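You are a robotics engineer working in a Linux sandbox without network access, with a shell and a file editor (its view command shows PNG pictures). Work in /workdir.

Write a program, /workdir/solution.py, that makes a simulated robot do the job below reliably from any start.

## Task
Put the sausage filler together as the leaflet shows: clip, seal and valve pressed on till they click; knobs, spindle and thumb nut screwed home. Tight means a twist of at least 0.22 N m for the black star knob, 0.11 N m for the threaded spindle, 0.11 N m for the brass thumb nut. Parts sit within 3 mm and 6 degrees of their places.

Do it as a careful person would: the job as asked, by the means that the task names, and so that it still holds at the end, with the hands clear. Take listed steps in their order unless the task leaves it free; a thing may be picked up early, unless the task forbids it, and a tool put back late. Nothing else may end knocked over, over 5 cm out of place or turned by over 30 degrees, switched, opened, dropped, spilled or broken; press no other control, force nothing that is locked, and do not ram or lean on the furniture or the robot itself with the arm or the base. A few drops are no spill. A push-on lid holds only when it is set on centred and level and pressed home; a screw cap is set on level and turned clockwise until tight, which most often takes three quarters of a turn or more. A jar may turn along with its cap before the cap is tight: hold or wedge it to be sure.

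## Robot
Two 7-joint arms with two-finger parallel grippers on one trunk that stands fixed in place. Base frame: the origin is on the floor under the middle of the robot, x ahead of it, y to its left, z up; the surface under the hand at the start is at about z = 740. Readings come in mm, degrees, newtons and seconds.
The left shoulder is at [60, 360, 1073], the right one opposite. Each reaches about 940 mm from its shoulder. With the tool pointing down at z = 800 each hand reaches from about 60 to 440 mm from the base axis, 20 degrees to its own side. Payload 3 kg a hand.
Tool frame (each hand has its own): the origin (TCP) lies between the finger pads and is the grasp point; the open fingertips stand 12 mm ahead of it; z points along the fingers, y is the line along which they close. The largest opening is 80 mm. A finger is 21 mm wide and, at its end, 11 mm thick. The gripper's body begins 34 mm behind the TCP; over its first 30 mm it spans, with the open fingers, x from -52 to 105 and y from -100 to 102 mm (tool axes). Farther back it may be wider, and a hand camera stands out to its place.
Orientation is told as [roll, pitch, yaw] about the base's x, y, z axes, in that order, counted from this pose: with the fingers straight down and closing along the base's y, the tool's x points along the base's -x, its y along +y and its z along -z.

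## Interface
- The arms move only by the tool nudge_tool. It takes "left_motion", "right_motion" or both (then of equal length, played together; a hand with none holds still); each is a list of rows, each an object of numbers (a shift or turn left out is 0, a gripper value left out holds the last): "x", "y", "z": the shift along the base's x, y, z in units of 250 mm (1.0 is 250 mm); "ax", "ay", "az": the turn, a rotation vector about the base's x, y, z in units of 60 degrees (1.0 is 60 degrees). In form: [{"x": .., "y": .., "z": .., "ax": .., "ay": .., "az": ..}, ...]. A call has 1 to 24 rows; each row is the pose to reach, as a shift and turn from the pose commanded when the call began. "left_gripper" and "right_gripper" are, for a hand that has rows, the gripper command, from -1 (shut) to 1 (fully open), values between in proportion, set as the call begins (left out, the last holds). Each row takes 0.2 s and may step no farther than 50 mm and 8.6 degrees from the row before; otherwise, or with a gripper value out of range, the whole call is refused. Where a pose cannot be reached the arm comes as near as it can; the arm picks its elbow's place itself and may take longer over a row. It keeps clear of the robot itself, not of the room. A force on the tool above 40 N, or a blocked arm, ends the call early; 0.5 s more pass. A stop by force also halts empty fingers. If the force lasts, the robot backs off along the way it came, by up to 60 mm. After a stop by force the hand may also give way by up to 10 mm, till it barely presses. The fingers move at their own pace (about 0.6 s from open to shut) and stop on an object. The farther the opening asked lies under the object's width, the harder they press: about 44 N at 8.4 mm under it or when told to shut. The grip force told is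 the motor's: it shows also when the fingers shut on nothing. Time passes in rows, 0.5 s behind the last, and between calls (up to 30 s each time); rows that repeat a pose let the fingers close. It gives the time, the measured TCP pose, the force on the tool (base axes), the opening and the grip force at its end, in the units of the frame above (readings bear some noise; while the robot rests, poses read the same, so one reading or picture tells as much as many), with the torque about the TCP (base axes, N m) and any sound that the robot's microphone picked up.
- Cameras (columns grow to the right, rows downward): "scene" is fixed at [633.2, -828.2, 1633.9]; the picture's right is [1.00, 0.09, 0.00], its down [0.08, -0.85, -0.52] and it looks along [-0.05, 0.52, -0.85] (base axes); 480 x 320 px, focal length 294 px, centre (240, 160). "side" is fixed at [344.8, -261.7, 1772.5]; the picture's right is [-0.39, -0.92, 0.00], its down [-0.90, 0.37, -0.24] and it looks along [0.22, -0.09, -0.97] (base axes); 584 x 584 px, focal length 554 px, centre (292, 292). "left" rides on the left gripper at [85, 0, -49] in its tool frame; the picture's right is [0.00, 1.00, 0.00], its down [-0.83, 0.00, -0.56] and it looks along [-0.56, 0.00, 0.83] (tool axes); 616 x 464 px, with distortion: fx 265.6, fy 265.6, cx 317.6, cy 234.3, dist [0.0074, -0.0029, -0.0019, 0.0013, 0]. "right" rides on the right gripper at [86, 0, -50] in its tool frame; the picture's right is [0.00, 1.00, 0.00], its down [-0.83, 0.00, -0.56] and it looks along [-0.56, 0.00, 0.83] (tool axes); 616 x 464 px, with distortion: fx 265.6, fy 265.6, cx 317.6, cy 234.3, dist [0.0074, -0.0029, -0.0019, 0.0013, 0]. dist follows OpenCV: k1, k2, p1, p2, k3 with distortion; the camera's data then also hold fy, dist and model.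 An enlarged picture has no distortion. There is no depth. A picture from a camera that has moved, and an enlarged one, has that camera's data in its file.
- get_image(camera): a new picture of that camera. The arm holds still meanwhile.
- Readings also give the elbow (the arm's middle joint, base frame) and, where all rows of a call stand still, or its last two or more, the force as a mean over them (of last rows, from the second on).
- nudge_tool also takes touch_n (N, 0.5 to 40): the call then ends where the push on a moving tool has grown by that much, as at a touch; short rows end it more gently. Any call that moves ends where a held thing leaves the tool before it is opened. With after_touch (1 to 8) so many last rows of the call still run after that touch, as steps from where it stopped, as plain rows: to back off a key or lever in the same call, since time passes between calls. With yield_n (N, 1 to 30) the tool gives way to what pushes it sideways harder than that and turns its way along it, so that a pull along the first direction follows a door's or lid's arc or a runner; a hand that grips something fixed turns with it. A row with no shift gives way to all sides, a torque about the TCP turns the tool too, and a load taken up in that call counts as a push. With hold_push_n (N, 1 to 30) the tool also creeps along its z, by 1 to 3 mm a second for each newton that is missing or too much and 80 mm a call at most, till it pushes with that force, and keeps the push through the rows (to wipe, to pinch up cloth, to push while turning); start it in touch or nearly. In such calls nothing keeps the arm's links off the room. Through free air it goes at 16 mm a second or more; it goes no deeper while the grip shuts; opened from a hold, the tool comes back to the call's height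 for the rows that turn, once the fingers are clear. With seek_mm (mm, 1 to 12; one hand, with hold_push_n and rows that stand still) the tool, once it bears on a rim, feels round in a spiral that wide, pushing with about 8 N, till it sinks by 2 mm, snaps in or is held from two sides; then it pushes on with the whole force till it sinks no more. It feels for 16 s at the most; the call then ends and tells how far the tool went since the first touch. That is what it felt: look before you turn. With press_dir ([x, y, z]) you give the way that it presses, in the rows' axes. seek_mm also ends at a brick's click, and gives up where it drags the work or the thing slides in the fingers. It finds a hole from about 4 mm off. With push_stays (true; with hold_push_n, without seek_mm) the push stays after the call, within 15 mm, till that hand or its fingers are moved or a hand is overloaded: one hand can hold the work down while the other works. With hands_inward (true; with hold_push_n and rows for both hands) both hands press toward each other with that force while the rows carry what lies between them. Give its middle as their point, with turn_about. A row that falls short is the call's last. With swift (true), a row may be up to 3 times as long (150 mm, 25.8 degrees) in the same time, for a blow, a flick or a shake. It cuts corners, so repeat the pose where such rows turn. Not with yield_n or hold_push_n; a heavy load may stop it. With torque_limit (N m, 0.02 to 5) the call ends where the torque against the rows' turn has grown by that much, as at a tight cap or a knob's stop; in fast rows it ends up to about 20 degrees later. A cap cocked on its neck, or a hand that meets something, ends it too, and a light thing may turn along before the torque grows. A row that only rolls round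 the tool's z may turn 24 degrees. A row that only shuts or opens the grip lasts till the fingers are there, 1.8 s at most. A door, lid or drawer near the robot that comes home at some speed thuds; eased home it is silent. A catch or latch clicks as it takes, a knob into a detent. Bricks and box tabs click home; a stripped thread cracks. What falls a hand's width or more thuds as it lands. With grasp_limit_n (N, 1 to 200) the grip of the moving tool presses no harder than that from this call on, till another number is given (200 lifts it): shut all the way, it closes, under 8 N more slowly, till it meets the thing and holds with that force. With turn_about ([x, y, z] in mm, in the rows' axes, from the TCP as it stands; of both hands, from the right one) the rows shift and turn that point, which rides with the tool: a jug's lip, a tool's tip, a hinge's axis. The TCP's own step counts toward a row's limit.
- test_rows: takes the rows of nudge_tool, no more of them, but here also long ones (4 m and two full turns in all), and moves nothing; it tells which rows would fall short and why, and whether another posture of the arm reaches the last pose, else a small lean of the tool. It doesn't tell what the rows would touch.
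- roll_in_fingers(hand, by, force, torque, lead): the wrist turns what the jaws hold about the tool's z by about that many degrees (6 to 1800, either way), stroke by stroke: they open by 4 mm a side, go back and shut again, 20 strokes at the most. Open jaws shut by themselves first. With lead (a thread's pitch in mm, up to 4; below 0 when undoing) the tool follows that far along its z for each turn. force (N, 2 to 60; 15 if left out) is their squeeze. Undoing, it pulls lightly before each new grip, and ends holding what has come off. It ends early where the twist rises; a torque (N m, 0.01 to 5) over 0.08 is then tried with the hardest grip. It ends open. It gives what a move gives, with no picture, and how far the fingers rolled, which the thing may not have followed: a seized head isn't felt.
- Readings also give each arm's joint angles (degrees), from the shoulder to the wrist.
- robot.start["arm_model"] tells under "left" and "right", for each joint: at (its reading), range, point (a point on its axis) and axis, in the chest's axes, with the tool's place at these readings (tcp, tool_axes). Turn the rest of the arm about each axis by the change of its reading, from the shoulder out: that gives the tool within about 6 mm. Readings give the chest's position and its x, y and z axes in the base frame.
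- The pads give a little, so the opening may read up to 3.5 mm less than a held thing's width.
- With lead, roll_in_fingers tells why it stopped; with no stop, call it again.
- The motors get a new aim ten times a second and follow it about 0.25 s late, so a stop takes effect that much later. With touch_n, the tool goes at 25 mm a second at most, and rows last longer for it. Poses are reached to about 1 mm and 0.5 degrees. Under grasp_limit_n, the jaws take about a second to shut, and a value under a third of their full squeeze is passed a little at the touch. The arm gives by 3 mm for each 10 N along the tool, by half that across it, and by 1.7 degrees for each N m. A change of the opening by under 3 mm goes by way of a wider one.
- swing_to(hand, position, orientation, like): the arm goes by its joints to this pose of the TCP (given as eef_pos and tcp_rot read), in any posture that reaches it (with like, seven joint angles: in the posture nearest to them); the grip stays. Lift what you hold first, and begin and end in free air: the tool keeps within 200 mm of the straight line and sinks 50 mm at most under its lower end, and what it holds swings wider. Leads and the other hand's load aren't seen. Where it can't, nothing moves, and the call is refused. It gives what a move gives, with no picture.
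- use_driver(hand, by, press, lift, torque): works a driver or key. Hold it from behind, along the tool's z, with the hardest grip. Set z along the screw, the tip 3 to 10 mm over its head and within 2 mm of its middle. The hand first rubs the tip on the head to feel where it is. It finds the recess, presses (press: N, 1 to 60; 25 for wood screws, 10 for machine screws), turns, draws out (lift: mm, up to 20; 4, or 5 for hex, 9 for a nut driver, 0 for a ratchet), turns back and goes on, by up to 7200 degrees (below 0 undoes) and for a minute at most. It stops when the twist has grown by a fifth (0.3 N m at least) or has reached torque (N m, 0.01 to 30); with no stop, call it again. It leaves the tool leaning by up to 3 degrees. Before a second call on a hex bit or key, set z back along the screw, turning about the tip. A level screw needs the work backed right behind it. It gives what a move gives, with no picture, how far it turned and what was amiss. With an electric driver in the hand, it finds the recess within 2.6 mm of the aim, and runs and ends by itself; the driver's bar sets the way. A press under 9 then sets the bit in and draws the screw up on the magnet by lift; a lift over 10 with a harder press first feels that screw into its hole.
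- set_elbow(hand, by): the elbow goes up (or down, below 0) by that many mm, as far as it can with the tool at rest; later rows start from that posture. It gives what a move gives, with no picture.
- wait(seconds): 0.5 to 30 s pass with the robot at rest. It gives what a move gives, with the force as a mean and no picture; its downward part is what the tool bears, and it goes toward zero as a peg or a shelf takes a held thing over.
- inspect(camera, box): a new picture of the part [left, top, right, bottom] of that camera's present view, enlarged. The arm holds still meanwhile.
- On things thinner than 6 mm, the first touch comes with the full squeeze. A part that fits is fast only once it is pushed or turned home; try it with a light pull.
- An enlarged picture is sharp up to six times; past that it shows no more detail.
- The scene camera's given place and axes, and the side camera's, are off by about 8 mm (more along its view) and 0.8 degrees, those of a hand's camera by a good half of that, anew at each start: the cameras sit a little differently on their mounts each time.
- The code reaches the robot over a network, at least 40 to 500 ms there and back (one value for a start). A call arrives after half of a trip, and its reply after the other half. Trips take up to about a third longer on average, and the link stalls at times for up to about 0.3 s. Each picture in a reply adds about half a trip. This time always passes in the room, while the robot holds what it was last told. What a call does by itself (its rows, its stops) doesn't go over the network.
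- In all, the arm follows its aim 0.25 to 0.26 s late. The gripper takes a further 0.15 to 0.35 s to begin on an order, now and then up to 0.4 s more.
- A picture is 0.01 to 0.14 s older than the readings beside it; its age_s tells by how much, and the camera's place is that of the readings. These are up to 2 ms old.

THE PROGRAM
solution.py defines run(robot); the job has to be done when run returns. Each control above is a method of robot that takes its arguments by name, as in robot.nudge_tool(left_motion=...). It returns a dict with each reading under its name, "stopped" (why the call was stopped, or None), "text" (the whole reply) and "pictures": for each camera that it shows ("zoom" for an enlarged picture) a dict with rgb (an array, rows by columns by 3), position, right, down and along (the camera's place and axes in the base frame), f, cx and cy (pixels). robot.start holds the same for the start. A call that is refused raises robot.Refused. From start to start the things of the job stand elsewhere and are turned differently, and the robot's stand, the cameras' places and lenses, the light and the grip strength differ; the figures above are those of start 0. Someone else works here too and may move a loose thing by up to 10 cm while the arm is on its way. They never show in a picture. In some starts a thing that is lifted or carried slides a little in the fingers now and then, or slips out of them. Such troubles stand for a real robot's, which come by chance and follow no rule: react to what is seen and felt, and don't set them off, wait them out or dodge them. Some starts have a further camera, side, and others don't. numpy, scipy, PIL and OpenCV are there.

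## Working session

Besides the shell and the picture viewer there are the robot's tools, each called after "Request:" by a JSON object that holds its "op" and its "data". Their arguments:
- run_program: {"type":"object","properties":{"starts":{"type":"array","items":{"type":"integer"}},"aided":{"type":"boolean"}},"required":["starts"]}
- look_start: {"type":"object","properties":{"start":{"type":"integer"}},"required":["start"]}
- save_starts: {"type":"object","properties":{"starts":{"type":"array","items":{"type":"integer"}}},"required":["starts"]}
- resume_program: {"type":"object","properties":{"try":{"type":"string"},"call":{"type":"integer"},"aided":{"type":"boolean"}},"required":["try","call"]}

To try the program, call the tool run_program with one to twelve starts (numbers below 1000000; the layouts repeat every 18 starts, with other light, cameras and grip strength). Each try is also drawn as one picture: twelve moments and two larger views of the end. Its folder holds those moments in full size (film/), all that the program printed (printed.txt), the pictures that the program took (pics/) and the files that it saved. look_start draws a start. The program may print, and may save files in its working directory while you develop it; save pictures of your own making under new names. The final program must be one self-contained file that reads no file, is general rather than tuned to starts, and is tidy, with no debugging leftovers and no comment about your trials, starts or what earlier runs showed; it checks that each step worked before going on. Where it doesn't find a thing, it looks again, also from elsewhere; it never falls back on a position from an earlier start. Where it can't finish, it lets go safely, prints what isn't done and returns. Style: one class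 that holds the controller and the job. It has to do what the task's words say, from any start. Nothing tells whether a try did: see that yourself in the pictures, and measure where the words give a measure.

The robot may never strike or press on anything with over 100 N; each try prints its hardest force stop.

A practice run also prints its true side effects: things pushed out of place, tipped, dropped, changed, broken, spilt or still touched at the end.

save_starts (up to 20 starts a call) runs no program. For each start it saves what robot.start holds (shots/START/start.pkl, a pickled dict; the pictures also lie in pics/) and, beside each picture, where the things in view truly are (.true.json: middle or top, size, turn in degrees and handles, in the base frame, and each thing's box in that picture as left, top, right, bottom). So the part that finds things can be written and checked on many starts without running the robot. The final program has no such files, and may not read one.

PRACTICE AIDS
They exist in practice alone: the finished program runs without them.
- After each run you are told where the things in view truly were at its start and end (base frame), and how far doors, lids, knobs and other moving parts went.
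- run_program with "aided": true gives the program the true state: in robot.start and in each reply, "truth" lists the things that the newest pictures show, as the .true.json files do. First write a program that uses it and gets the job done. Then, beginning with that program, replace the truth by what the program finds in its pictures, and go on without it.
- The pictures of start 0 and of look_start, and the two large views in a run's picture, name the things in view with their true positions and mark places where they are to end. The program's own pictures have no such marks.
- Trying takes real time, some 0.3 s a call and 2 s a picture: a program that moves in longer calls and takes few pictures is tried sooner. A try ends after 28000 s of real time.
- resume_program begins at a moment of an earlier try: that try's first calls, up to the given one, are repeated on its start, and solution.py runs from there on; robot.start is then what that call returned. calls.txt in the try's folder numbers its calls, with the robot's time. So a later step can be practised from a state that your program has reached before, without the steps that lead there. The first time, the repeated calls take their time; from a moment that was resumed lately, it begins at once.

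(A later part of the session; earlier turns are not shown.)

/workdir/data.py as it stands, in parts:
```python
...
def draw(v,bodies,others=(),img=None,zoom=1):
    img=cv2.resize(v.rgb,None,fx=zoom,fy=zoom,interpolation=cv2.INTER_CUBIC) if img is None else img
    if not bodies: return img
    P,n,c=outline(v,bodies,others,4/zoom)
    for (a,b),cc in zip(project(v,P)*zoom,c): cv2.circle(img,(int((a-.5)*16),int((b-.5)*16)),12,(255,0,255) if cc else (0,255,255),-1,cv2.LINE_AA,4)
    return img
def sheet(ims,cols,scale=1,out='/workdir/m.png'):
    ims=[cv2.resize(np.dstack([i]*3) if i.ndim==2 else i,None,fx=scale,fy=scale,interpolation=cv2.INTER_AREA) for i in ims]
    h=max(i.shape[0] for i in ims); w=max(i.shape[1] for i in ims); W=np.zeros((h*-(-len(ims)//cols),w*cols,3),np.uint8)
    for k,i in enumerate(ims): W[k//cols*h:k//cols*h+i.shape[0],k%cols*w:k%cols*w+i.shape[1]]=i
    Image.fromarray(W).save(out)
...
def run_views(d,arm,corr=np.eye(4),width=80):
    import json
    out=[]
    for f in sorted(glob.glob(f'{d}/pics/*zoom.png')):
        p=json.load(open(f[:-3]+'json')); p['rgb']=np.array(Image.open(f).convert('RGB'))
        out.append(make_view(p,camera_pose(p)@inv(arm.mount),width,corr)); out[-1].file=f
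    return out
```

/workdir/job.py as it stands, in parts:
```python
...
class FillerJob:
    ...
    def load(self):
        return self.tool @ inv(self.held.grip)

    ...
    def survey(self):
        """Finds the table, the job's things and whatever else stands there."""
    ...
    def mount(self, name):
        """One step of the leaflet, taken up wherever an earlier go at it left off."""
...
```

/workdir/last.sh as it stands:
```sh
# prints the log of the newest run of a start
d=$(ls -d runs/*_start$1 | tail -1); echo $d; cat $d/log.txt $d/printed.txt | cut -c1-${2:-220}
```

```bash
cd /workdir && cat data.py mont.py; ls runs/029_start5 | head -100 | tr '\n' ' '
```

```text
import pickle,glob,numpy as np,cv2
from job import *
from PIL import Image
np.set_printoptions(precision=2,suppress=True,linewidth=170)
STARTS=[216,218,221,222,224,228,230,232]
def load(s,pat):
    out=[]
    for f in sorted(glob.glob(f'/workdir/runs/025_start{s}/{pat}.pkl')):
        p=pickle.load(open(f,'rb'))
        if 'tool' not in p: q=pickle.load(open(f.replace('calz','cal'),'rb')); p['tool'],p['width']=q['tool'],q['width']
        out.append(p)
    return out
def views(s,pat,corr=np.eye(4)): return [make_view(p,p['tool'],p['width'],corr) for p in load(s,pat)]
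KEY={'green filler base':'base','filled steel barrel':'barrel','white nozzle':'nozzle','red nozzle clip':'clip','white piston':'piston','orange seal ring':'seal','blue air valve':'valve','green bridge bar':'bridge','black star knob':'knob','threaded spindle':'spindle','crank':'crank','brass thumb nut':'nut','spindle block':'block'}
OFF=dict(base=(0,-5.5,-79),barrel=(0,13,-50),nozzle=(0,0,-28.5),clip=(0,0,-24),piston=(0,0,-20),seal=(0,0,-4.5),valve=(0,0,-15),bridge=(0,0,-7),knob=(0,0,-13),spindle=(0,0,-58.75),crank=(-32,0,-22.5),nut=(0,0,-11),block=(0,0,-17))
def true_poses(things):
    out={}
    for t in things:
        if t['name'] not in KEY: continue
        k=KEY[t['name']]; T=shift(*t['centre'])@spin(t['yaw'])@pitch(-t['tilt'] if k=='nozzle' else 0)@shift(*OFF[k])
        if k!='nozzle' and abs(T[2,3]-740)<1.1: T[2,3]=740
        if k=='knob': k='knob 1' if 'knob 1' not in out or gap(out['knob 1'],T)<8 else 'knob 2'
        out[k]=T
    return out
def truth(s): return true_poses([t for p in load(s,'[wc][ia][dl]*') for t in p.get('truth') or []])
def draw(v,bodies,others=(),img=None,zoom=1):
    img=cv2.resize(v.rgb,None,fx=zoom,fy=zoom,interpolation=cv2.INTER_CUBIC) if img is None else img
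    if not bodies: return img
    P,n,c=outline(v,bodies,others,4/zoom)
    for (a,b),cc in zip(project(v,P)*zoom,c): cv2.circle(img,(int((a-.5)*16),int((b-.5)*16)),12,(255,0,255) if cc else (0,255,255),-1,cv2.LINE_AA,4)
    return img
def sheet(ims,cols,scale=1,out='/workdir/m.png'):
    ims=[cv2.resize(np.dstack([i]*3) if i.ndim==2 else i,None,fx=scale,fy=scale,interpolation=cv2.INTER_AREA) for i in ims]
    h=max(i.shape[0] for i in ims); w=max(i.shape[1] for i in ims); W=np.zeros((h*-(-len(ims)//cols),w*cols,3),np.uint8)
    for k,i in enumerate(ims): W[k//cols*h:k//cols*h+i.shape[0],k%cols*w:k%cols*w+i.shape[1]]=i
    Image.fromarray(W).save(out)
def body(n,T): return SHAPES[n.split()[0]],T
def err(T,U): D=inv(U)@T; return np.r_[T[:3,3]-U[:3,3],turn_of(D)]
def run_views(d,arm,corr=np.eye(4),width=80):
    import json
    out=[]
    for f in sorted(glob.glob(f'{d}/pics/*zoom.png')):
        p=json.load(open(f[:-3]+'json')); p['rgb']=np.array(Image.open(f).convert('RGB'))
        out.append(make_view(p,camera_pose(p)@inv(arm.mount),width,corr)); out[-1].file=f
    return out
import sys
from PIL import Image, ImageDraw
def mont(files,cols,out='m.png',scale=1,rot=0):
    ims=[Image.open(f).convert('RGB').rotate(rot) for f in files]
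    ims=[i.resize((int(i.width*scale),int(i.height*scale)),Image.LANCZOS) for i in ims]
    w=max(i.width for i in ims);h=max(i.height for i in ims)
    W=Image.new('RGB',(w*cols,h*((len(ims)+cols-1)//cols)))
    for k,i in enumerate(ims):
        ImageDraw.Draw(i).text((3,3),files[k].split('/')[-1],fill=(255,255,0))
        W.paste(i,((k%cols)*w,(k//cols)*h))
    W.save(out)
if __name__=='__main__':
    mont(sys.argv[4:],int(sys.argv[1]),scale=float(sys.argv[2]),rot=int(sys.argv[3]))
calls.txt film film.png log.txt o001_filler_base.jpg o002_measure_base.jpg o003_measure_barrel.jpg o004_measure_barrel.jpg o005_load_barrel.jpg o006_filler_base.jpg o007_load_barrel.jpg o008_filler_base.jpg o009_review_barrel.jpg o010_measure_barrel.jpg o011_measure_nozzle.jpg o012_load_nozzle.jpg o013_filler_base.jpg o014_load_nozzle.jpg o015_filler_base.jpg o016_review_nozzle.jpg o017_measure_clip.jpg o018_load_clip.jpg o019_load_clip.jpg o020_measure_clip.jpg o021_measure_clip.jpg o022_load_clip.jpg o023_filler_base.jpg o024_load_clip.jpg o025_filler_base.jpg o026_review_clip.jpg o027_measure_piston.jpg o028_measure_piston.jpg o029_load_piston.jpg o030_measure_piston.jpg o031_measure_piston.jpg o032_load_piston.jpg o033_filler_base.jpg o034_load_piston.jpg o035_filler_base.jpg o036_review_piston.jpg o037_measure_piston.jpg o038_measure_seal.jpg o039_load_seal.jpg o040_filler_base.jpg o041_load_seal.jpg o042_filler_base.jpg o043_review_seal.jpg o044_filler_base.jpg o045_review_seal.jpg o046_filler_base.jpg o047_review_seal.jpg o048_filler_base.jpg o049_review_seal.jpg o050_filler_base.jpg o051_review_seal.jpg o052_filler_base.jpg o053_review_seal.jpg o054_filler_base.jpg o055_review_seal.jpg o056_filler_base.jpg o057_review_seal.jpg pics printed.txt solution.py state_130_clip.pkl state_189_piston.pkl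 state_214_trouble.pkl state_227_piston.pkl state_269_seal.pkl state_312_trouble.pkl state_313_seal.pkl state_324_trouble.pkl state_325_seal.pkl state_338_trouble.pkl state_339_seal.pkl state_348_trouble.pkl state_349_seal.pkl state_361_trouble.pkl state_362_seal.pkl state_375_trouble.pkl state_376_seal.pkl state_389_trouble.pkl state_390_seal.pkl state_403_trouble.pkl state_42_barrel.pkl state_42_survey.pkl state_96_nozzle.pkl 
```

```bash
cd /workdir && d=runs/029_start5 && python3 mont.py 3 0.8 0 $d/o033_*.jpg $d/o036_*.jpg $d/o041_*.jpg $d/o042_*.jpg $d/o043_*.jpg $d/o049_*.jpg && sh last.sh 5 200 | head -24
```

```text
runs/029_start5
[17 42s]     nudge_tool [ 575.5 -498.9  751. ] w 40.2 {'touch_n': 3} stopped in row 15 TOUCH
[31 63s] calibrated [-0.1  3.5 15.2] [-0.2  0.  -0.4] table 739.0 0.85 err [ 0.5 -0.8 -2.5] yaw -0.0 tilt 0.0/0
[34 88s] knob? [ 521.8 -178.6] True [0.57, 0.98]
[38 94s] knob? [720.6  79.2] False [0.18, 0.31]
[42 102s] knob? [ 478.  -604.6] True [0.61, 0.98]
[42 102s]     base [ 730.9 -127.4  737.5] err [ 0.5 -0.8 -2.5] yaw -0.0 tilt 0.0/0
[42 102s]     block [ 778.7 -308.1  739. ] err [ 2.7  0.9 -1. ] yaw 0.1 tilt 0.0/0
[42 102s]     valve [ 749.5 -314.9  765. ] err [ 2.5  1.1 -1. ] yaw 0.0 tilt 0.0/0
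[42 102s]     spindle [ 800.1 -303.1  743. ] err [ 2.1  0.9 -1.2] yaw 0.1 tilt 0.0/0
[42 102s]     barrel [754.9 105.9 739. ] err [ 1.9  2.4 -1. ] yaw 0.2 tilt 0.0/0
[42 102s]     piston [580.4 133.1 739. ] err [ 0.4  1.1 -1. ] yaw -0.4 tilt 0.0/0
[42 102s]     seal [558.4 -15.1 739. ] err [ 0.4 -0.1 -0.5] yaw 0.0 tilt 0.0/0
[42 102s]     bridge [ 716.1 -531.9  739. ] err [ 2.1  1.1 -1. ] yaw -0.2 tilt 0.0/0
[42 102s]     nozzle [ 436.9 -121.6  755.7] err [ 1.2 -0.9 -1.7] yaw 0.6 tilt 96.8/97
[42 102s]     crank [ 597.1 -325.6  739. ] err [ 1.4  0.4 -0.5] yaw 0.4 tilt 0.0/0
[42 102s]     clip [ 689.2 -316.7  739. ] err [ 2.2  0.3 -1. ] yaw -0.5 tilt 0.0/0
[42 102s]     nut [ 500.8 -406.8  739. ] err [ 0.8 -0.8 -1. ] yaw 0.0 tilt 0.0/0
[42 102s]     knob 1 [ 520.7 -177.7  739. ] err [ 0.7  0.3 -1. ] yaw 0.6 tilt 0.0/0
[42 102s]     knob 2 [ 475.8 -605.   739. ] err [ 0.8 -0.  -1. ] yaw 0.6 tilt 0.0/0
[42 102s] ===== barrel real 145s
[42 102s] pivot -1.0 [ 686.3 -112.6] 52
[47 109s]   #1 filler base [ 730.  -126.6  737.5] q0.86 err [-0.5 -0.  -2.5] yaw -0.1 tilt 0.0/0
[57 124s]   #2 measure base [ 682.7 -116.6  737.5] q0.85 err [ 0.4  0.7 -2.5] yaw 0.6 tilt 0.0/0
```

View /workdir/m.png

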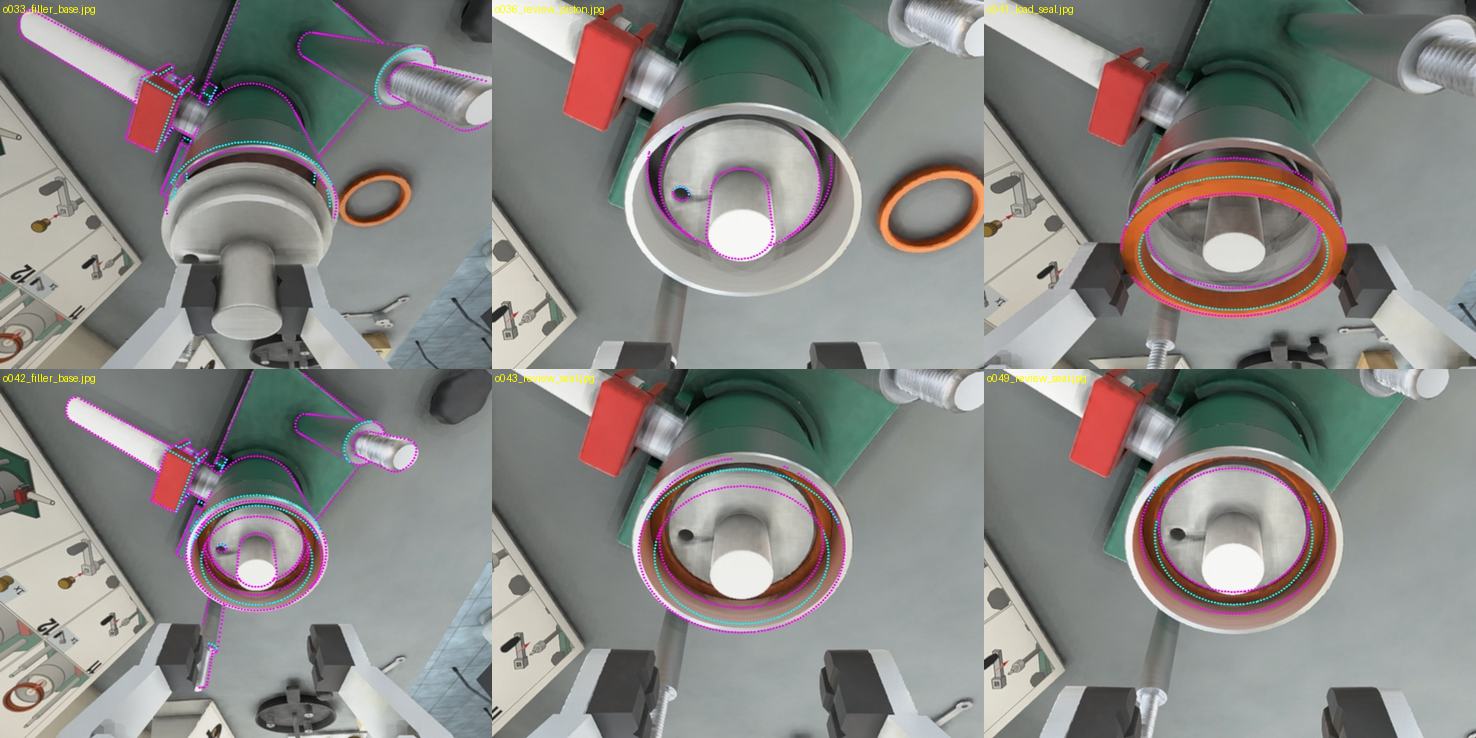

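```bash
cd /workdir && grep -h -E "calibrated|\[17 " runs/02[789]_start*/log.txt | cut -c1-150; sh last.sh 12 190 | awk '/===== barrel/{p=1} p' | head -120 | cut -c1-170
```

```text
[17 44s]     nudge_tool [ 523.  -674.6  751.5] w 40.3 {'touch_n': 3} stopped in row 17 TOUCH
[31 67s] calibrated [-0.1 -2.3 -1.5] [-0.1 -0.  -0.3] table 739.5 0.84 err [-0.2 -0.4 -2. ] yaw 0.4 tilt 0.0/0
[17 38s]     nudge_tool [ 450.3 -524.2  752. ] w 39.9 {'touch_n': 3} stopped in row 14 TOUCH
[31 57s] calibrated [-0.6  6.6  9. ] [-0.3 -0.  -0.2] table 740.0 0.81 err [-0.1  0.6 -1.2] yaw 0.1 tilt 0.0/0
[33 74s] calibrated [-3.4 -4.4 -9.3] [ 0.  -0.3 -0.3] table 740.0 0.87 err [-0.1 -0.9 -1.2] yaw -0.1 tilt 0.0/0
[17 46s]     nudge_tool [ 501.9 -449.5  752.5] w 40.0 {'touch_n': 3} stopped in row 16 TOUCH
[32 72s] calibrated [-2.2  3.2  1.5] [-0.4 -0.   0. ] table 740.5 0.84 err [-0.3  0.9 -0.1] yaw 0.4 tilt 0.0/0
[17 44s]     nudge_tool [ 500.5 -400.5  752.3] w 40.0 {'touch_n': 3} stopped in row 14 TOUCH
[31 67s] calibrated [-5.5 -0.4 -1.9] [-0.1  0.2  0.2] table 740.3 0.83 err [-0.5 -0.1 -1.3] yaw 0.0 tilt 0.0/0
[17 40s]     nudge_tool [ 675.3 -623.7  753. ] w 39.9 {'touch_n': 3} stopped in row 15 TOUCH
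[31 61s] calibrated [-2.7 -1.7  4.2] [ 0.2 -0.   0.3] table 741.0 0.87 err [ 0.2  0.8 -0.3] yaw -0.6 tilt 0.0/0
[17 44s]     nudge_tool [ 498.9 -600.6  751.3] w 39.9 {'touch_n': 3} stopped in row 15 TOUCH
[32 69s] calibrated [2.2 1.2 0.8] [ 0.4 -0.2  0.1] table 739.3 0.88 err [ 1.   0.7 -0.9] yaw -0.6 tilt 0.0/0
[33 66s] calibrated [  2.8   0.6 -13.2] [ 0.3  0.3 -0.5] table 740.9 0.86 err [ 0.5 -0.1 -0.8] yaw 0.0 tilt 0.0/0
[17 42s]     nudge_tool [ 575.5 -498.9  751. ] w 40.2 {'touch_n': 3} stopped in row 15 TOUCH
[31 63s] calibrated [-0.1  3.5 15.2] [-0.2  0.  -0.4] table 739.0 0.85 err [ 0.5 -0.8 -2.5] yaw -0.0 tilt 0.0/0
[17 44s]     nudge_tool [ 449.6 -649.6  752.2] w 40.1 {'touch_n': 3} stopped in row 14 TOUCH
[31 67s] calibrated [ -0.   -3.  -10.8] [0.1 0.4 0.4] table 740.2 0.88 err [ 0.5  0.1 -0. ] yaw 0.1 tilt 0.0/0
[33 67s] calibrated [-1.9 -4.5  2.5] [-0.3  0.2 -0. ] table 739.6 0.86 err [-0.1 -0.4 -1.6] yaw -0.2 tilt 0.0/0
[17 39s]     nudge_tool [ 575.7 -650.3  752. ] w 40.0 {'touch_n': 3} stopped in row 14 TOUCH
[31 60s] calibrated [-0.  -0.2  4.5] [0.3 0.1 0.2] table 740.0 0.82 err [ 0.2 -0.7 -2.1] yaw -0.6 tilt 0.0/0
[41 111s] ===== barrel real 149s
[45 118s]   #1 measure barrel [495.4 109.2 740. ] q0.88 err [-1.3 -2.  -0. ] yaw 0.1 tilt 0.0/0
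[46 118s] pick barrel right w3.6 twist 58 lean 0
[51 127s]   #2 measure barrel [496.6 110.3 740. ] q0.90 err [-0.1 -0.9  0. ] yaw -0.1 tilt 0.0/0
[64 145s]   #3 load barrel [498.1 109.  771.3] q0.71 err [ 1.2 -0.8  0.3] yaw -1.2 tilt 0.2/0
[64 145s]       grip change [ 3.5 -0.2  0.5] [-0.1 -0.1 -1.5]
[70 156s]   #4 filler base [ 589.  -169.6  738.8] q0.88 err [-0.6 -1.3 -1.2] yaw 0.4 tilt 0.0/0
[70 156s]   #5 load barrel [ 588.6 -169.   787.5] q1.00 err [ 0.1 -1.9  0.6] yaw -1.4 tilt 0.4/0
[70 156s]       grip change [-0.7 -0.8 -0.1] [-0.1  0.  -0.2]
[77 170s]     nudge_tool [ 551.1 -162.6  851.8] w 3.5 {'touch_n': 8} stopped in row 16 TOUCH
[81 174s]   #6 filler base [ 588.9 -169.8  738.8] q0.70 err [-0.6 -1.6 -1.2] yaw 0.1 tilt 0.0/0
[81 174s]       off home 2.1
[81 174s]   #7 review barrel [ 589.9 -168.9  758.8] q1.00 err [ 0.  -1.2 -1.2] yaw -0.4 tilt 0.0/0
[84 180s]   #8 measure barrel [ 589.9 -166.8  758.8] q0.87 err [ 0.   0.6 -1.2] yaw 0.4 tilt 0.0/0
[84 180s] ===== nozzle real 233s
[85 180s] pick nozzle right w19.3 twist 3 lean 14
[89 190s]   #9 measure nozzle [352.2 -63.7 756.7] q0.89 err [-0.2 -2.8 -0.7] yaw 0.1 tilt 96.8/97
[106 213s]   #10 load nozzle [351.1 -63.8 789.5] q0.99 err [-0.3 -3.   0.2] yaw 0.1 tilt 96.5/97
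[106 213s]       grip change [-0.  -1.1 -0.1] [ 0.1  0.  -0.1]
[117 229s]   #11 filler base [ 591.3 -168.5  738.8] q0.76 err [ 1.8 -0.3 -1.2] yaw -0.2 tilt 0.0/0
[117 229s]   #12 load nozzle [ 495.4 -156.6  779.1] q1.00 err [-0.9  1.7 -0.4] yaw -134.6 tilt 89.0/90
[117 229s]       grip change [ 0.3  0.1 -1.4] [-0.1 -0.9  0. ]
[123 240s]     nudge_tool [ 483.4 -156.3  784.3] w 18.4 {'touch_n': 8} stopped in row 15 TOUCH
[124 258s]     nudge_tool [ 485.3 -154.4  792.9] w 18.4 {'hold_push_n': 10, 'seek_mm': 4} the right tool went since the first touch: [2.7, 0.3, 9.5]
[131 265s]   #13 filler base [ 590.5 -169.6  738.8] q0.79 err [ 1.  -1.4 -1.2] yaw -0.3 tilt 0.0/0
[131 265s]   #14 load nozzle [ 500.7 -155.9  780.5] q1.00 err [-1.6  0.   0.4] yaw 28.1 tilt 90.3/91
[131 265s]       grip change [-0.7 -0.  -4.5] [-0.8  0.4  0.1]
[138 278s]     nudge_tool [ 482.7 -154.3  783.2] w 18.4 {'touch_n': 8} stopped in row 17 TOUCH
[142 282s]   #15 filler base [ 590.  -169.4  738.8] q0.73 err [ 0.4 -1.2 -1.2] yaw -0.3 tilt 0.0/0
[142 282s]       off home 2.5
[142 282s]   #16 review nozzle [ 524.3 -160.2  781. ] q0.83 err [-0.  -0.9  0. ] yaw 19.4 tilt 90.0/91
[142 282s] ===== clip real 366s
[143 282s] pick clip right w37.4 twist -20 lean 33
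[148 293s]   #17 measure clip [ 293.7 -275.2  740. ] q0.97 err [-0.3 -0.2 -0. ] yaw 0.7 tilt 0.0/0
[161 312s]   #18 load clip [ 294.7 -275.6  768.6] q0.84 err [ 0.7  0.7 -3.4] yaw 0.4 tilt 0.8/0
[161 312s]       grip change [ 0.5 -1.6 -3.9] [ 0.8 -0.3 -0.2]
[172 329s]   #19 filler base [ 590.  -169.6  738.8] q0.75 err [ 0.4 -1.3 -1.2] yaw -0.2 tilt 0.0/0
[172 329s]   #20 load clip [ 526.7 -159.2  809.1] q0.96 err [ 0.1 -0.3 -0.9] yaw 0.5 tilt 1.1/1
[172 329s]       grip change [0.8 1.9 3.1] [-0.9 -0.  -0.1]
[177 339s]     nudge_tool [ 524.6 -158.   825.7] w 37.2 {'touch_n': 5} stopped in row 13 TOUCH
[178 344s]     nudge_tool [ 523.4 -159.   810.5] w 37.2 {'hold_push_n': 10, 'seek_mm': 4} the right tool went since the first touch: [-0.6, 0.3, -9.7] | stopped in row 4 
[179 347s]     nudge_tool [ 524.2 -158.7  809.5] w 37.2 {'touch_n': 20} stopped in row 12 TOUCH
[183 351s]   #21 filler base [ 589.9 -169.7  738.8] q0.64 err [ 0.4 -1.5 -1.2] yaw -0.2 tilt 0.0/0
[183 351s]       off home 1.1
[183 351s]   #22 review clip [ 523.7 -159.1  766.8] q0.94 err [ 0.7 -0.1 -2.2] yaw -0.3 tilt 0.0/0
[183 351s] ===== piston real 415s
[187 361s]   #23 measure piston [333.3  91.9 740. ] q0.84 err [-0.7  0.9  0. ] yaw 0.2 tilt 0.0/0
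[188 361s] pick piston right w20.6 twist -3 lean 0
[193 369s]   #24 measure piston [333.1  91.2 740. ] q0.89 err [-0.9  0.2  0. ] yaw 1.6 tilt 0.0/0
[210 392s]   #25 load piston [332.5  90.9 771.5] q0.88 err [-0.4 -0.   0.5] yaw 1.3 tilt 0.4/0
[210 392s]       grip change [-0. -1. -0.] [-0.2 -0.5 -0.1]
[216 403s]   #26 filler base [ 588.6 -169.9  738.8] q0.58 err [-1.  -1.7 -1.2] yaw -0.1 tilt 0.0/0
[216 403s]   #27 load piston [ 588.5 -169.3  866.8] q0.91 err [-1.  -1.4 -0.2] yaw 1.5 tilt 3.2/0
[216 403s]       grip change [2.4 1.7 0. ] [ 1.8 -2.5  0.1]
[218 408s]     nudge_tool [ 588.9 -167.8  893.1] w 20.8 {'touch_n': 5} stopped in row 6 TOUCH
[219 419s]     nudge_tool [ 585.3 -174.7  874.7] w 20.8 {'hold_push_n': 10, 'seek_mm': 4} the right tool went since the first touch: [-5.4, -7.1, -17.8] | stopped in row 
[228 429s]   #28 filler base [ 590.  -169.7  738.8] q0.58 err [ 0.4 -1.5 -1.2] yaw -0.4 tilt 0.0/0
[228 429s]   #29 load piston [ 591.7 -163.3  865.6] q0.50 err [-1.6 -1.1 -3.5] yaw 3.0 tilt 6.5/24
[228 429s]       grip change [-4.2 -2.5 -0.6] [-3.1  5.4  0.5]
[232 437s]     nudge_tool [ 590.  -168.6  887.8] w 20.8 {'touch_n': 5} stopped in row 9 TOUCH
[233 446s]     nudge_tool [ 585.5 -174.2  873.3] w 20.8 {'hold_push_n': 10, 'seek_mm': 5} the right tool went since the first touch: [-4.1, -4.9, -14.0] | stopped in row 
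[242 456s]   #30 filler base [ 590.  -169.1  738.8] q0.65 err [ 0.4 -0.9 -1.2] yaw -0.1 tilt 0.0/0
[242 456s]   #31 load piston [ 585.6 -172.2  867.5] q0.58 err [-5.8 -5.  -2.7] yaw 2.5 tilt 7.8/23
[242 456s]       grip change [5.2 3.6 1.6] [ 4.4 -7.1  0.2]
[249 467s]     nudge_tool [ 592.5 -167.4  889.2] w 20.8 {'touch_n': 5} stopped in row 9 TOUCH
[250 485s]     nudge_tool [ 593.  -171.   884.8] w 20.8 {'hold_push_n': 10, 'seek_mm': 6} the right tool went since the first touch: [0.9, -5.0, -3.4]
[251 487s] !!!!! TROUBLE the piston does not go in
[252 490s] ===== piston real 517s
[258 495s]   #32 filler base [ 589.6 -169.7  738.8] q0.67 err [ 0.  -1.5 -1.2] yaw -0.2 tilt 0.0/0
[258 495s]   #33 load piston [ 590.2 -166.   866.3] q0.49 err [-4.1 -5.3 -4.7] yaw 4.3 tilt 1.2/31
[258 495s]       grip change [-0.5 -0.2 -0. ] [-0.6  1.1 -0.1]
[260 501s]     nudge_tool [ 591.7 -167.3  887.9] w 20.8 {'touch_n': 5} stopped in row 10 TOUCH
[261 519s]     nudge_tool [ 588.1 -173.1  882.1] w 20.8 {'hold_push_n': 10, 'seek_mm': 4} the right tool went since the first touch: [-2.4, -3.9, -3.8]
[268 528s] !!!!! TROUBLE the arm falls short
[269 531s] ===== piston real 553s
[277 538s]   #34 filler base [ 590.2 -168.8  738.8] q0.66 err [ 0.6 -0.5 -1.2] yaw -0.2 tilt 0.0/0
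[277 538s]   #35 load piston [ 590.4 -165.7  865.5] q0.61 err [-2.9 -4.1 -4.5] yaw 3.2 tilt 1.4/27
[277 538s]       grip change [-0.7 -0.4 -0. ] [-0.6  1.1  0.1]
[280 545s]     nudge_tool [ 591.8 -166.4  887. ] w 20.8 {'touch_n': 5} stopped in row 9 TOUCH
[281 563s]     nudge_tool [ 593.3 -167.5  883.6] w 20.8 {'hold_push_n': 10, 'seek_mm': 4} the right tool went since the first touch: [1.7, -1.7, -4.7]
[289 571s]   #36 filler base [ 589.  -169.3  738.8] q0.71 err [-0.5 -1.1 -1.2] yaw -0.0 tilt 0.0/0
[289 571s]   #37 load piston [ 589.7 -166.8  864.3] q0.49 err [-3.4 -3.5 -6.8] yaw 4.2 tilt 4.6/27
[289 571s]       grip change [ 0.6  0.4 -1.5] [ 2.3 -3.8  0. ]
[294 580s]     nudge_tool [ 588.8 -168.   886.6] w 20.8 {'touch_n': 5} stopped in row 10 TOUCH
[295 600s]     nudge_tool [ 586.5 -172.1  876.9] w 20.8 {'hold_push_n': 10, 'seek_mm': 5} the right tool went since the first touch: [-2.9, -5.4, -8.6] | stopped in row 4
[304 609s]   #38 filler base [ 589.5 -169.2  738.8] q0.72 err [-0.1 -1.  -1.2] yaw -0.1 tilt 0.0/0
[304 609s]   #39 load piston [ 588.  -170.   862.7] q0.49 err [-1.6 -3.9 -9.4] yaw 6.9 tilt 7.4/30
[304 609s]       grip change [ 2.4  1.4 -2.4] [ 3.7 -6.4  0.2]
[311 622s]     nudge_tool [ 588.5 -170.7  883.3] w 20.8 {'touch_n': 5} stopped in row 13 TOUCH
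[312 637s]     nudge_tool [ 583.5 -174.6  873.1] w 20.8 {'hold_push_n': 10, 'seek_mm': 6} the right tool went since the first touch: [-4.5, -5.1, -8.6] | stopped in row 4
[313 640s] !!!!! TROUBLE the piston does not go in
[314 643s] ===== piston real 675s
[320 648s]   #40 filler base [ 588.9 -169.   738.8] q0.74 err [-0.6 -0.8 -1.2] yaw -0.1 tilt 0.0/0
[320 648s]   #41 load piston [ 591.5 -164.5  865.5] q0.43 err [ -0.6  -1.8 -10.6] yaw 5.5 tilt 5.1/35
[320 648s]       grip change [-2.5 -1.5 -0.6] [-2.5  4.5  0. ]
[322 655s]     nudge_tool [ 588.1 -170.   884.5] w 20.8 {'touch_n': 5} stopped in row 13 TOUCH
[323 672s]     nudge_tool [ 587.3 -169.4  874.8] w 20.8 {'hold_push_n': 10, 'seek_mm': 4} the right tool went since the first touch: [-0.2, 0.9, -8.5]
[329 678s]   #42 filler base [ 588.8 -169.2  738.8] q0.70 err [-0.7 -1.  -1.2] yaw 0.0 tilt 0.0/0
[329 678s]   #43 load piston [ 588.8 -167.9  866.3] q0.49 err [ -1.2  -1.8 -10.7] yaw 4.6 tilt 0.2/27
[329 678s]       grip change [ 1.1  0.4 -0.2] [ 0.  -0.   0.3]
[331 685s]     nudge_tool [ 587.6 -169.2  884.6] w 20.8 {'touch_n': 5} stopped in row 12 TOUCH
[332 693s]     nudge_tool [ 583.5 -173.   871.2] w 20.8 {'hold_push_n': 10, 'seek_mm': 5} the right tool went since the first touch: [-3.8, -4.6, -12.0] | stopped in row 
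[336 696s]   #44 filler base [ 588.9 -169.3  738.8] q0.68 err [-0.7 -1.1 -1.2] yaw -0.1 tilt 0.0/0
[336 696s]       off home 0.9
[336 696s]   #45 review piston [ 589.2 -167.4  828.8] q0.91 err [ 0.2 -0.4 -1.2] yaw 2.1 tilt 0.0/0
[339 702s]   #46 measure piston [ 588.3 -166.9  828.8] q0.97 err [-0.7  0.1 -1.2] yaw -0.2 tilt 0.0/0
[339 702s] ===== seal real 759s
[340 702s] pick seal right w72.6 twist 26 lean 0
[344 712s]   #47 measure seal [458.  -87.5 740. ] q0.91 err [ 0.  -1.5  0.5] yaw 0.0 tilt 0.0/0
[361 735s]   #48 load seal [457.9 -86.2 773.4] q0.51 err [-0.1 -1.2  0.9] yaw 0.0 tilt 0.9/0
[361 735s]       grip change [-0.8  1.4  2.7] [ 0.7  0.3 -0. ]
[371 752s]   #49 filler base [ 590.  -168.5  738.8] q0.66 err [ 0.5 -0.3 -1.2] yaw 0.3 tilt 0.0/0
[371 752s]   #50 load seal [ 588.8 -167.4  863.5] q0.65 err [-0.2  0.6 -0. ] yaw 0.0 tilt 0.7/1
[371 752s]       grip change [-0.5  0.7 -2.3] [0.3 0.6 0.1]
[375 759s]     nudge_tool [ 586.3 -162.8  875.1] w 73.3 {'touch_n': 5} stopped in row 5 TOUCH
[382 773s]     nudge_tool [ 588.2 -168.5  856.6] w 43.3 {'touch_n': 6} heard: snap | stopped in row 18 TOUCH
[385 776s]   #51 filler base [ 590.4 -168.8  738.8] q0.58 err [ 0.9 -0.5 -1.2] yaw 0.3 tilt 0.0/0
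[385 776s]       off home 20.5
[385 776s]   #52 review seal [ 588.4 -166.3  855.3] q0.52 err [-0.6  0.7 18.8] yaw 0.0 tilt 0.0/0
[385 776s] !!!!! TROUBLE the seal does not sit in its place
```

```bash
cd /workdir && for s in 2 8; do echo "--- $s"; grep -v "grip change" runs/029_start$s/log.txt | awk '/===== nozzle/{p=1} /===== piston/{p=0} p' | head -42 | cut -c1-165 | sed 's/stopped in row//; s/nudge_tool//; s/the right tool went since the first touch//'; done
```

```text
--- 2
[175 270s] ===== nozzle real 342s
[176 270s] pick nozzle right w19.3 twist -12 lean 14
[180 276s]   #17 measure nozzle [521.6 -51.8 757.6] q0.87 err [-1.2 -1.5  0.2] yaw 0.8 tilt 96.8/97
[193 290s]   #18 load nozzle [520.9 -50.6 800.4] q0.99 err [-1.4 -0.9  6.7] yaw -1.6 tilt 103.6/96
[201 301s]   #19 filler base [ 756.  -214.5  740.9] q0.79 err [-0.7  2.4  0.9] yaw 0.5 tilt 0.0/0
[201 301s]   #20 load nozzle [ 715.1 -304.7  781.4] q1.00 err [0.5 0.7 7.2] yaw 179.8 tilt 88.4/83
[207 308s]      [ 702.5 -329.3  780.3] w 18.6 {'touch_n': 8}  8 TOUCH
[208 325s]      [ 702.6 -328.9  780.6] w 18.6 {'hold_push_n': 10, 'seek_mm': 4} : [0.3, 0.4, 0.4]
[217 331s]   #21 filler base [ 756.6 -215.8  740.9] q0.75 err [-0.1  1.2  0.9] yaw 0.6 tilt 0.0/0
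[217 331s]   #22 load nozzle [ 714.  -304.7  778.3] q0.98 err [ 0.2 -0.2  3.8] yaw -178.7 tilt 91.1/87
[221 336s]      [ 704.4 -328.8  784.4] w 18.6 {'touch_n': 8}  8 TOUCH
[222 354s]      [ 698.9 -326.9  784.9] w 18.6 {'hold_push_n': 10, 'seek_mm': 5} : [-4.4, 2.3, 0.8]
[229 358s]   #23 filler base [ 754.6 -215.7  740.9] q0.72 err [-2.   1.3  0.9] yaw 0.4 tilt 0.0/0
[229 358s]   #24 load nozzle [ 716.4 -303.2  781.2] q1.00 err [0.1 0.1 2.5] yaw -175.5 tilt 89.5/87
[233 364s]      [ 699.8 -327.7  783.5] w 18.6 {'touch_n': 8}  10 TOUCH
[234 381s]      [ 696.7 -326.1  783.8] w 18.6 {'hold_push_n': 10, 'seek_mm': 6} : [-5.1, 2.5, -0.6]
[235 382s] !!!!! TROUBLE the nozzle does not go in
[236 385s] ===== nozzle real 421s
[244 391s]   #25 filler base [ 756.1 -215.4  740.9] q0.78 err [-0.5  1.6  0.9] yaw 0.2 tilt 0.0/0
[244 391s]   #26 load nozzle [ 713.6 -307.   783. ] q0.95 err [-0.1 -1.5  4. ] yaw -129.5 tilt 90.1/90
[249 396s]      [ 702.  -328.2  784.3] w 18.6 {'touch_n': 8}  8 TOUCH
[250 414s]      [ 702.5 -328.7  783.8] w 18.6 {'hold_push_n': 10, 'seek_mm': 4} : [0.8, -0.3, -1.0]
[255 417s]   #27 filler base [ 757.  -216.1  740.9] q0.73 err [0.4 0.9 0.9] yaw 0.4 tilt 0.0/0
[255 417s]   #28 load nozzle [ 714.1 -303.5  783. ] q1.00 err [-1.3 -0.1  3.6] yaw -165.9 tilt 91.0/89
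[257 420s]      [ 702.4 -329.   784.2] w 18.6 {'touch_n': 8}  8 TOUCH
[258 437s]      [ 701.6 -327.4  786.3] w 18.6 {'hold_push_n': 10, 'seek_mm': 5} : [-2.8, 1.9, 4.4]
[262 440s]   #29 filler base [ 756.9 -214.6  740.9] q0.84 err [0.3 2.3 0.9] yaw -0.2 tilt 0.0/0
[262 440s]   #30 load nozzle [ 715.4 -306.1  783.1] q1.00 err [-0.3 -1.6  4.7] yaw 179.5 tilt 91.0/88
[269 447s]      [ 700.9 -328.6  784.2] w 18.6 {'touch_n': 8}  8 TOUCH
[270 464s]      [ 698.8 -325.5  788.2] w 18.6 {'hold_push_n': 10, 'seek_mm': 6} : [-3.4, 2.0, 3.7]
[271 465s] !!!!! TROUBLE the nozzle does not go in
[272 468s] ===== nozzle real 478s
[282 476s]   #31 filler base [ 757.6 -214.4  740.9] q0.94 err [1.  2.6 0.9] yaw 0.5 tilt 0.0/0
[282 476s]   #32 load nozzle [ 714.9 -305.2  783.2] q1.00 err [-0.  -0.6  4. ] yaw -167.0 tilt 90.4/89
[289 483s]      [ 703.4 -329.6  783.1] w 18.6 {'touch_n': 8}  7 TOUCH
[290 500s]      [ 703.3 -329.4  782.8] w 18.6 {'hold_push_n': 10, 'seek_mm': 4} : [0.1, 0.0, -0.4]
[294 502s]   #33 filler base [ 755.3 -215.8  740.9] q0.67 err [-1.3  1.2  0.9] yaw 0.2 tilt 0.0/0
[294 502s]   #34 load nozzle [ 715.7 -304.8  782.5] q1.00 err [-0.7 -0.4  3.9] yaw -161.7 tilt 91.2/90
[299 508s]      [ 700.1 -328.4  785.7] w 18.6 {'touch_n': 8}  8 TOUCH
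[300 525s]      [ 698.  -325.   788.1] w 18.6 {'hold_push_n': 10, 'seek_mm': 5} : [-4.1, 2.3, 3.0]
[307 530s]   #35 filler base [ 755.6 -214.9  740.9] q0.84 err [-1.   2.1  0.9] yaw 0.3 tilt 0.0/0
[307 530s]   #36 load nozzle [ 714.3 -304.1  783.4] q1.00 err [ 0.4 -0.5  4.7] yaw -149.9 tilt 91.5/89
--- 8
[161 269s] ===== nozzle real 357s
[162 269s] pick nozzle right w19.3 twist -135 lean 0
[164 272s] !!!!! TROUBLE not in sight where it was: nut
[165 275s] SEARCH nut
[172 283s] ===== nozzle real 368s
[173 283s] pick nozzle right w19.3 twist -135 lean 0
[177 291s]   #19 measure nozzle [ 351.1 -280.3  756.3] q0.93 err [ 0.8 -1.2 -1.1] yaw -0.4 tilt 96.8/97
[191 307s]   #20 load nozzle [ 350.8 -278.   789.5] q0.97 err [0.6 1.  1.3] yaw 0.7 tilt 96.3/96
[191 307s] set down [ 640.6 -148.1  756.3]
[196 318s]   #21 load nozzle [ 641.5 -148.3  782.1] q0.99 err [ 0.5 -1.4  0.7] yaw -0.5 tilt 96.9/97
[198 322s]      [ 618.1 -118.4  756. ] w 19.5 {'touch_n': 5}  7 TOUCH
[201 325s]   #22 measure nozzle [ 641.9 -148.6  756.3] q0.94 err [ 0.8 -1.8 -1.1] yaw -0.5 tilt 96.8/97
[202 325s] pick nozzle right w19.3 twist -123 lean 14
[208 337s]   #23 measure nozzle [ 639.5 -147.5  756.3] q0.94 err [-1.6 -0.7 -1.1] yaw -0.4 tilt 96.8/97
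[217 348s]   #24 load nozzle [ 640.4 -148.7  789. ] q1.00 err [ 0.3 -1.   0.5] yaw 1.7 tilt 97.1/97
[227 357s]   #25 filler base [ 528.6 -350.2  738.4] q0.39 err [ 2.8 -0.6 -1.6] yaw 0.3 tilt 0.0/0
[227 357s]   #26 load nozzle [ 505.5 -253.6  783.5] q1.00 err [-0.   1.2  2.7] yaw -140.7 tilt 89.6/90
[231 362s]      [ 500.7 -229.1  780.3] w 19.2 {'touch_n': 8}  6 TOUCH
[232 379s]      [ 501.8 -230.1  781.6] w 19.3 {'hold_push_n': 10, 'seek_mm': 4} : [1.4, -1.0, 2.0]
[236 381s]   #27 filler base [ 528.3 -349.8  738.4] q0.44 err [ 2.5 -0.2 -1.6] yaw 0.1 tilt 0.0/0
[236 381s]   #28 load nozzle [ 507.4 -257.1  778. ] q1.00 err [-0.1  1.6  2.9] yaw -179.8 tilt 88.1/88
[243 389s]      [ 500.2 -230.4  779.1] w 19.3 {'touch_n': 8}  7 TOUCH
[244 406s]      [ 503.1 -230.4  778.6] w 19.3 {'hold_push_n': 10, 'seek_mm': 5} : [3.9, 0.0, -2.0]
[253 413s]   #29 filler base [ 527.6 -348.   738.4] q0.49 err [ 1.8  1.7 -1.6] yaw 0.4 tilt 0.0/0
[253 413s]   #30 load nozzle [ 507.2 -255.7  778.7] q1.00 err [-0.8  2.   1.9] yaw 114.1 tilt 89.5/90
[260 420s]      [ 499.8 -231.4  781.1] w 19.3 {'touch_n': 8}  8 TOUCH
[261 432s]      [ 499.  -239.5  776.4] w 19.3 {'hold_push_n': 10, 'seek_mm': 6} : [0.4, -8.6, -5.1] | stopped in r
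[262 434s] !!!!! TROUBLE the nozzle does not go in
[263 436s] ===== nozzle real 466s
[273 444s]   #31 filler base [ 528.4 -348.2  738.4] q0.48 err [ 2.6  1.4 -1.6] yaw 0.4 tilt 0.0/0
[273 444s]   #32 load nozzle [ 509.3 -263.3  781.4] q0.88 err [ 2.  -5.9  2. ] yaw 6.0 tilt 94.7/101
[277 451s]      [ 502.6 -240.7  780.9] w 19.3 {'touch_n': 8}  16 TOUCH
[278 465s]      [ 504.5 -254.6  785.5] w 19.4 {'hold_push_n': 10, 'seek_mm': 4} : [1.6, -13.9, 4.3] | stopped in r
[282 469s]   #33 filler base [ 528.1 -349.2  738.4] q0.22 err [ 2.3  0.5 -1.6] yaw 0.4 tilt 0.0/0
[282 469s]   #34 review nozzle [ 513.6 -285.1  779.9] q0.22 err [ 1.9  0.6 -1.1] yaw 20.8 tilt 90.0/91
[282 469s] !!!!! TROUBLE the filler is not where it was
[283 472s] SEARCH base
[291 480s] ===== nozzle real 514s
[292 480s]     test_rows [ 604.9 -397.8  990. ] w 79.8 {} right hand would fall short: row 1, 3 (row 1: joint 1, 7 at its end (1 is at the shoulder); short by 13.0 m
[293 480s]     test_rows [ 604.9 -397.8  990. ] w 79.8 {} right hand would fall short: row 1, 2, 3 (row 1: joint 1, 7 at its end (1 is at the shoulder); short by 49.
[294 480s] pick nozzle right w19.3 twist -135 lean 0
[298 503s]   #35 measure nozzle [ 511.1 -287.6  781.1] q0.91 err [-0.1 -1.8  0.1] yaw 19.7 tilt 90.0/91
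```

```bash
cd /workdir && sed -n '200,203p;217,219p' runs/029_start12/calls.txt | cut -c1-600; python3 - <<'E'
import pickle,glob
from job import *
for f in sorted(glob.glob('runs/029_start12/state_*trouble.pkl'))[:1]:
    d=pickle.load(open(f,'rb')); print(d['now']['text']); print(d['truth'][:2])
E
```

```text
200 379.2 s nudge_tool
201 381.4 s nudge_tool
202 382.6 s nudge_tool
203 383.8 s nudge_tool
217 406.0 s nudge_tool
218 408.2 s nudge_tool
219 419.0 s nudge_tool
time: 486.6
left_eef_pos: [250.4, 697.8, 1133.6]
left_tcp_rot: [0.0, 0.0, 30.6]
left_contact_force: [-0.2, 0.4, 0.2]
left_torque: [0.0, -0.01, -0.04]
left_width: 80.1
left_finger_force: 0.1
left_joint angles: [-10.4, -42.0, -40.3, 138.0, -26.3, 77.9, -6.1]
left_elbow: [-114.1, 385.5, 1351.0]
right_eef_pos: [593.0, -172.7, 898.7]
right_tcp_rot: [0.1, -5.7, 54.8]
right_contact_force: [0.1, -0.4, -1.2]
right_torque: [-0.05, 0.0, 0.01]
right_width: 20.8
right_finger_force: 24.9
right_joint angles: [67.6, 24.0, -48.8, 125.6, 35.3, 38.6, -60.7]
right_elbow: [185.3, -217.4, 1340.9]
right joints allow a turn about the tool's z of: [200.0, -160.0]
chest position: [0.2, -0.5, 1074.0]
chest axes: [[1.0, 0.0, -0.0001], [0.0, 1.0, 0.0], [0.0001, 0.0, 1.0]]
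[{'name': 'green filler base', 'centre': [595.0, -169.0, 819.0], 'size': [200.0, 113.0, 158.0], 'yaw': -98.0, 'tilt': 0, 'foot_top_z': [740.0, 898.0]}, {'name': 'filled steel barrel', 'centre': [578.0, -166.0, 810.0], 'size': [80.0, 106.0, 100.0], 'yaw': -98.0, 'tilt': 0, 'foot_top_z': [760.0, 860.0]}]
```

```bash
cd /workdir && python3 mont.py 3 0.8 0 runs/029_start2/o018_*.jpg runs/029_start2/o020_*.jpg runs/029_start2/o019_*.jpg runs/029_start8/o026_*.jpg runs/029_start8/o025_*.jpg runs/029_start12/o012_*.jpg
```

```text
(no output)
```

View /workdir/m.png

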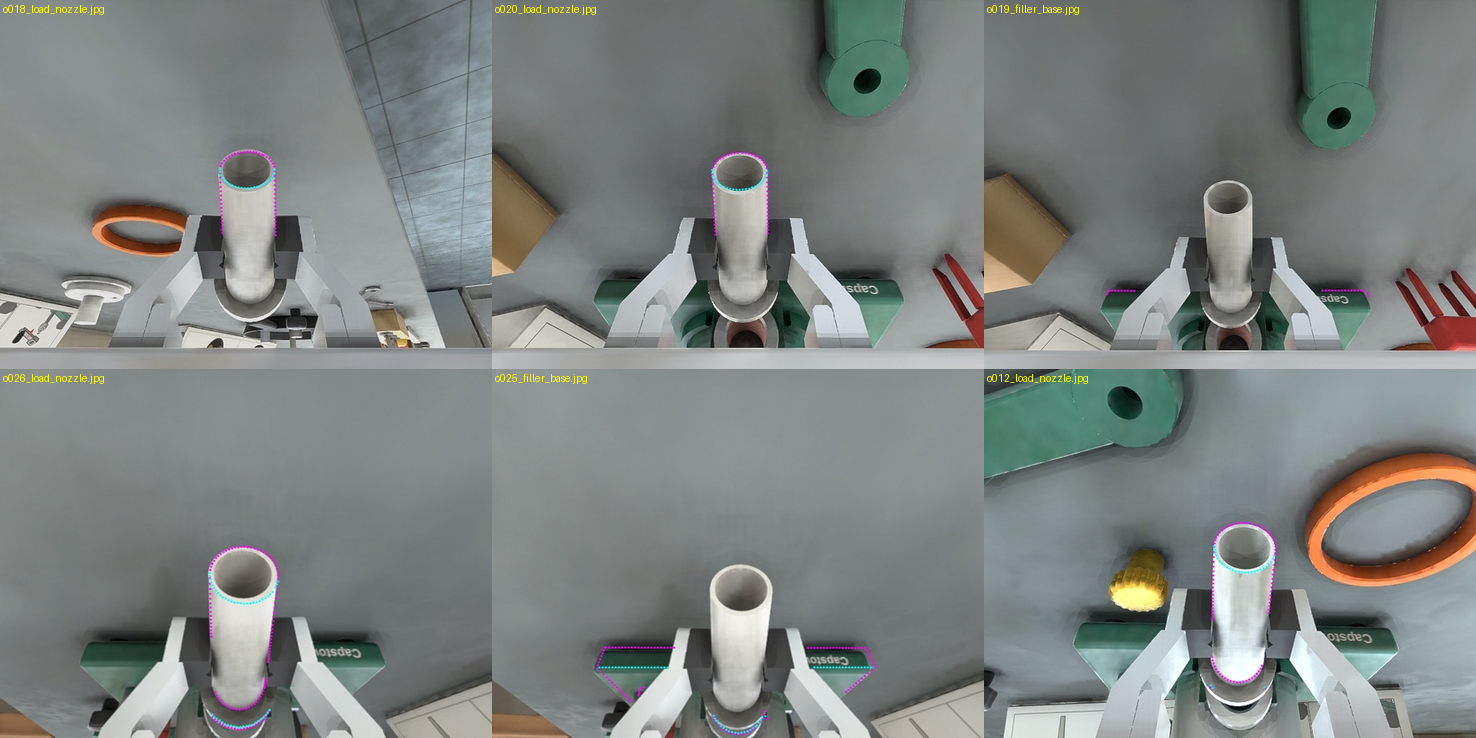

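```bash
cd /workdir && export OMP_NUM_THREADS=1 && cat > t_grip.py <<'E'
from data import *
import sys
ims=[]
for s in (2,5,6):
    d=f'runs/029_start{s}'; st=pickle.load(open(glob.glob(d+'/state_*survey.pkl')[0],'rb')); arm=st['arms']['right']
    vs=run_views(d,arm,arm.correction); v=vs[2]
    print(s,arm.mount[:3,3],arm.correction[:3,3],v.f,v.centre)
    g=v.gripper; v.gripper=[]
    ims.append(draw(v,g,(),zoom=2)[520:,100:1130])
sheet(ims,1,1)
E
python3 t_grip.py
```

```text
2 [ 83.   -0.3 -50.9] [  2.76   0.56 -13.2 ] 264.2 [319.3 231.3]
5 [ 85.2    0.14 -50.  ] [-0.06  3.54 15.23] 264.2 [319.3 231.3]
6 [ 83.    -0.64 -48.1 ] [ -0.04  -2.99 -10.83] 264.2 [319.3 231.3]
```

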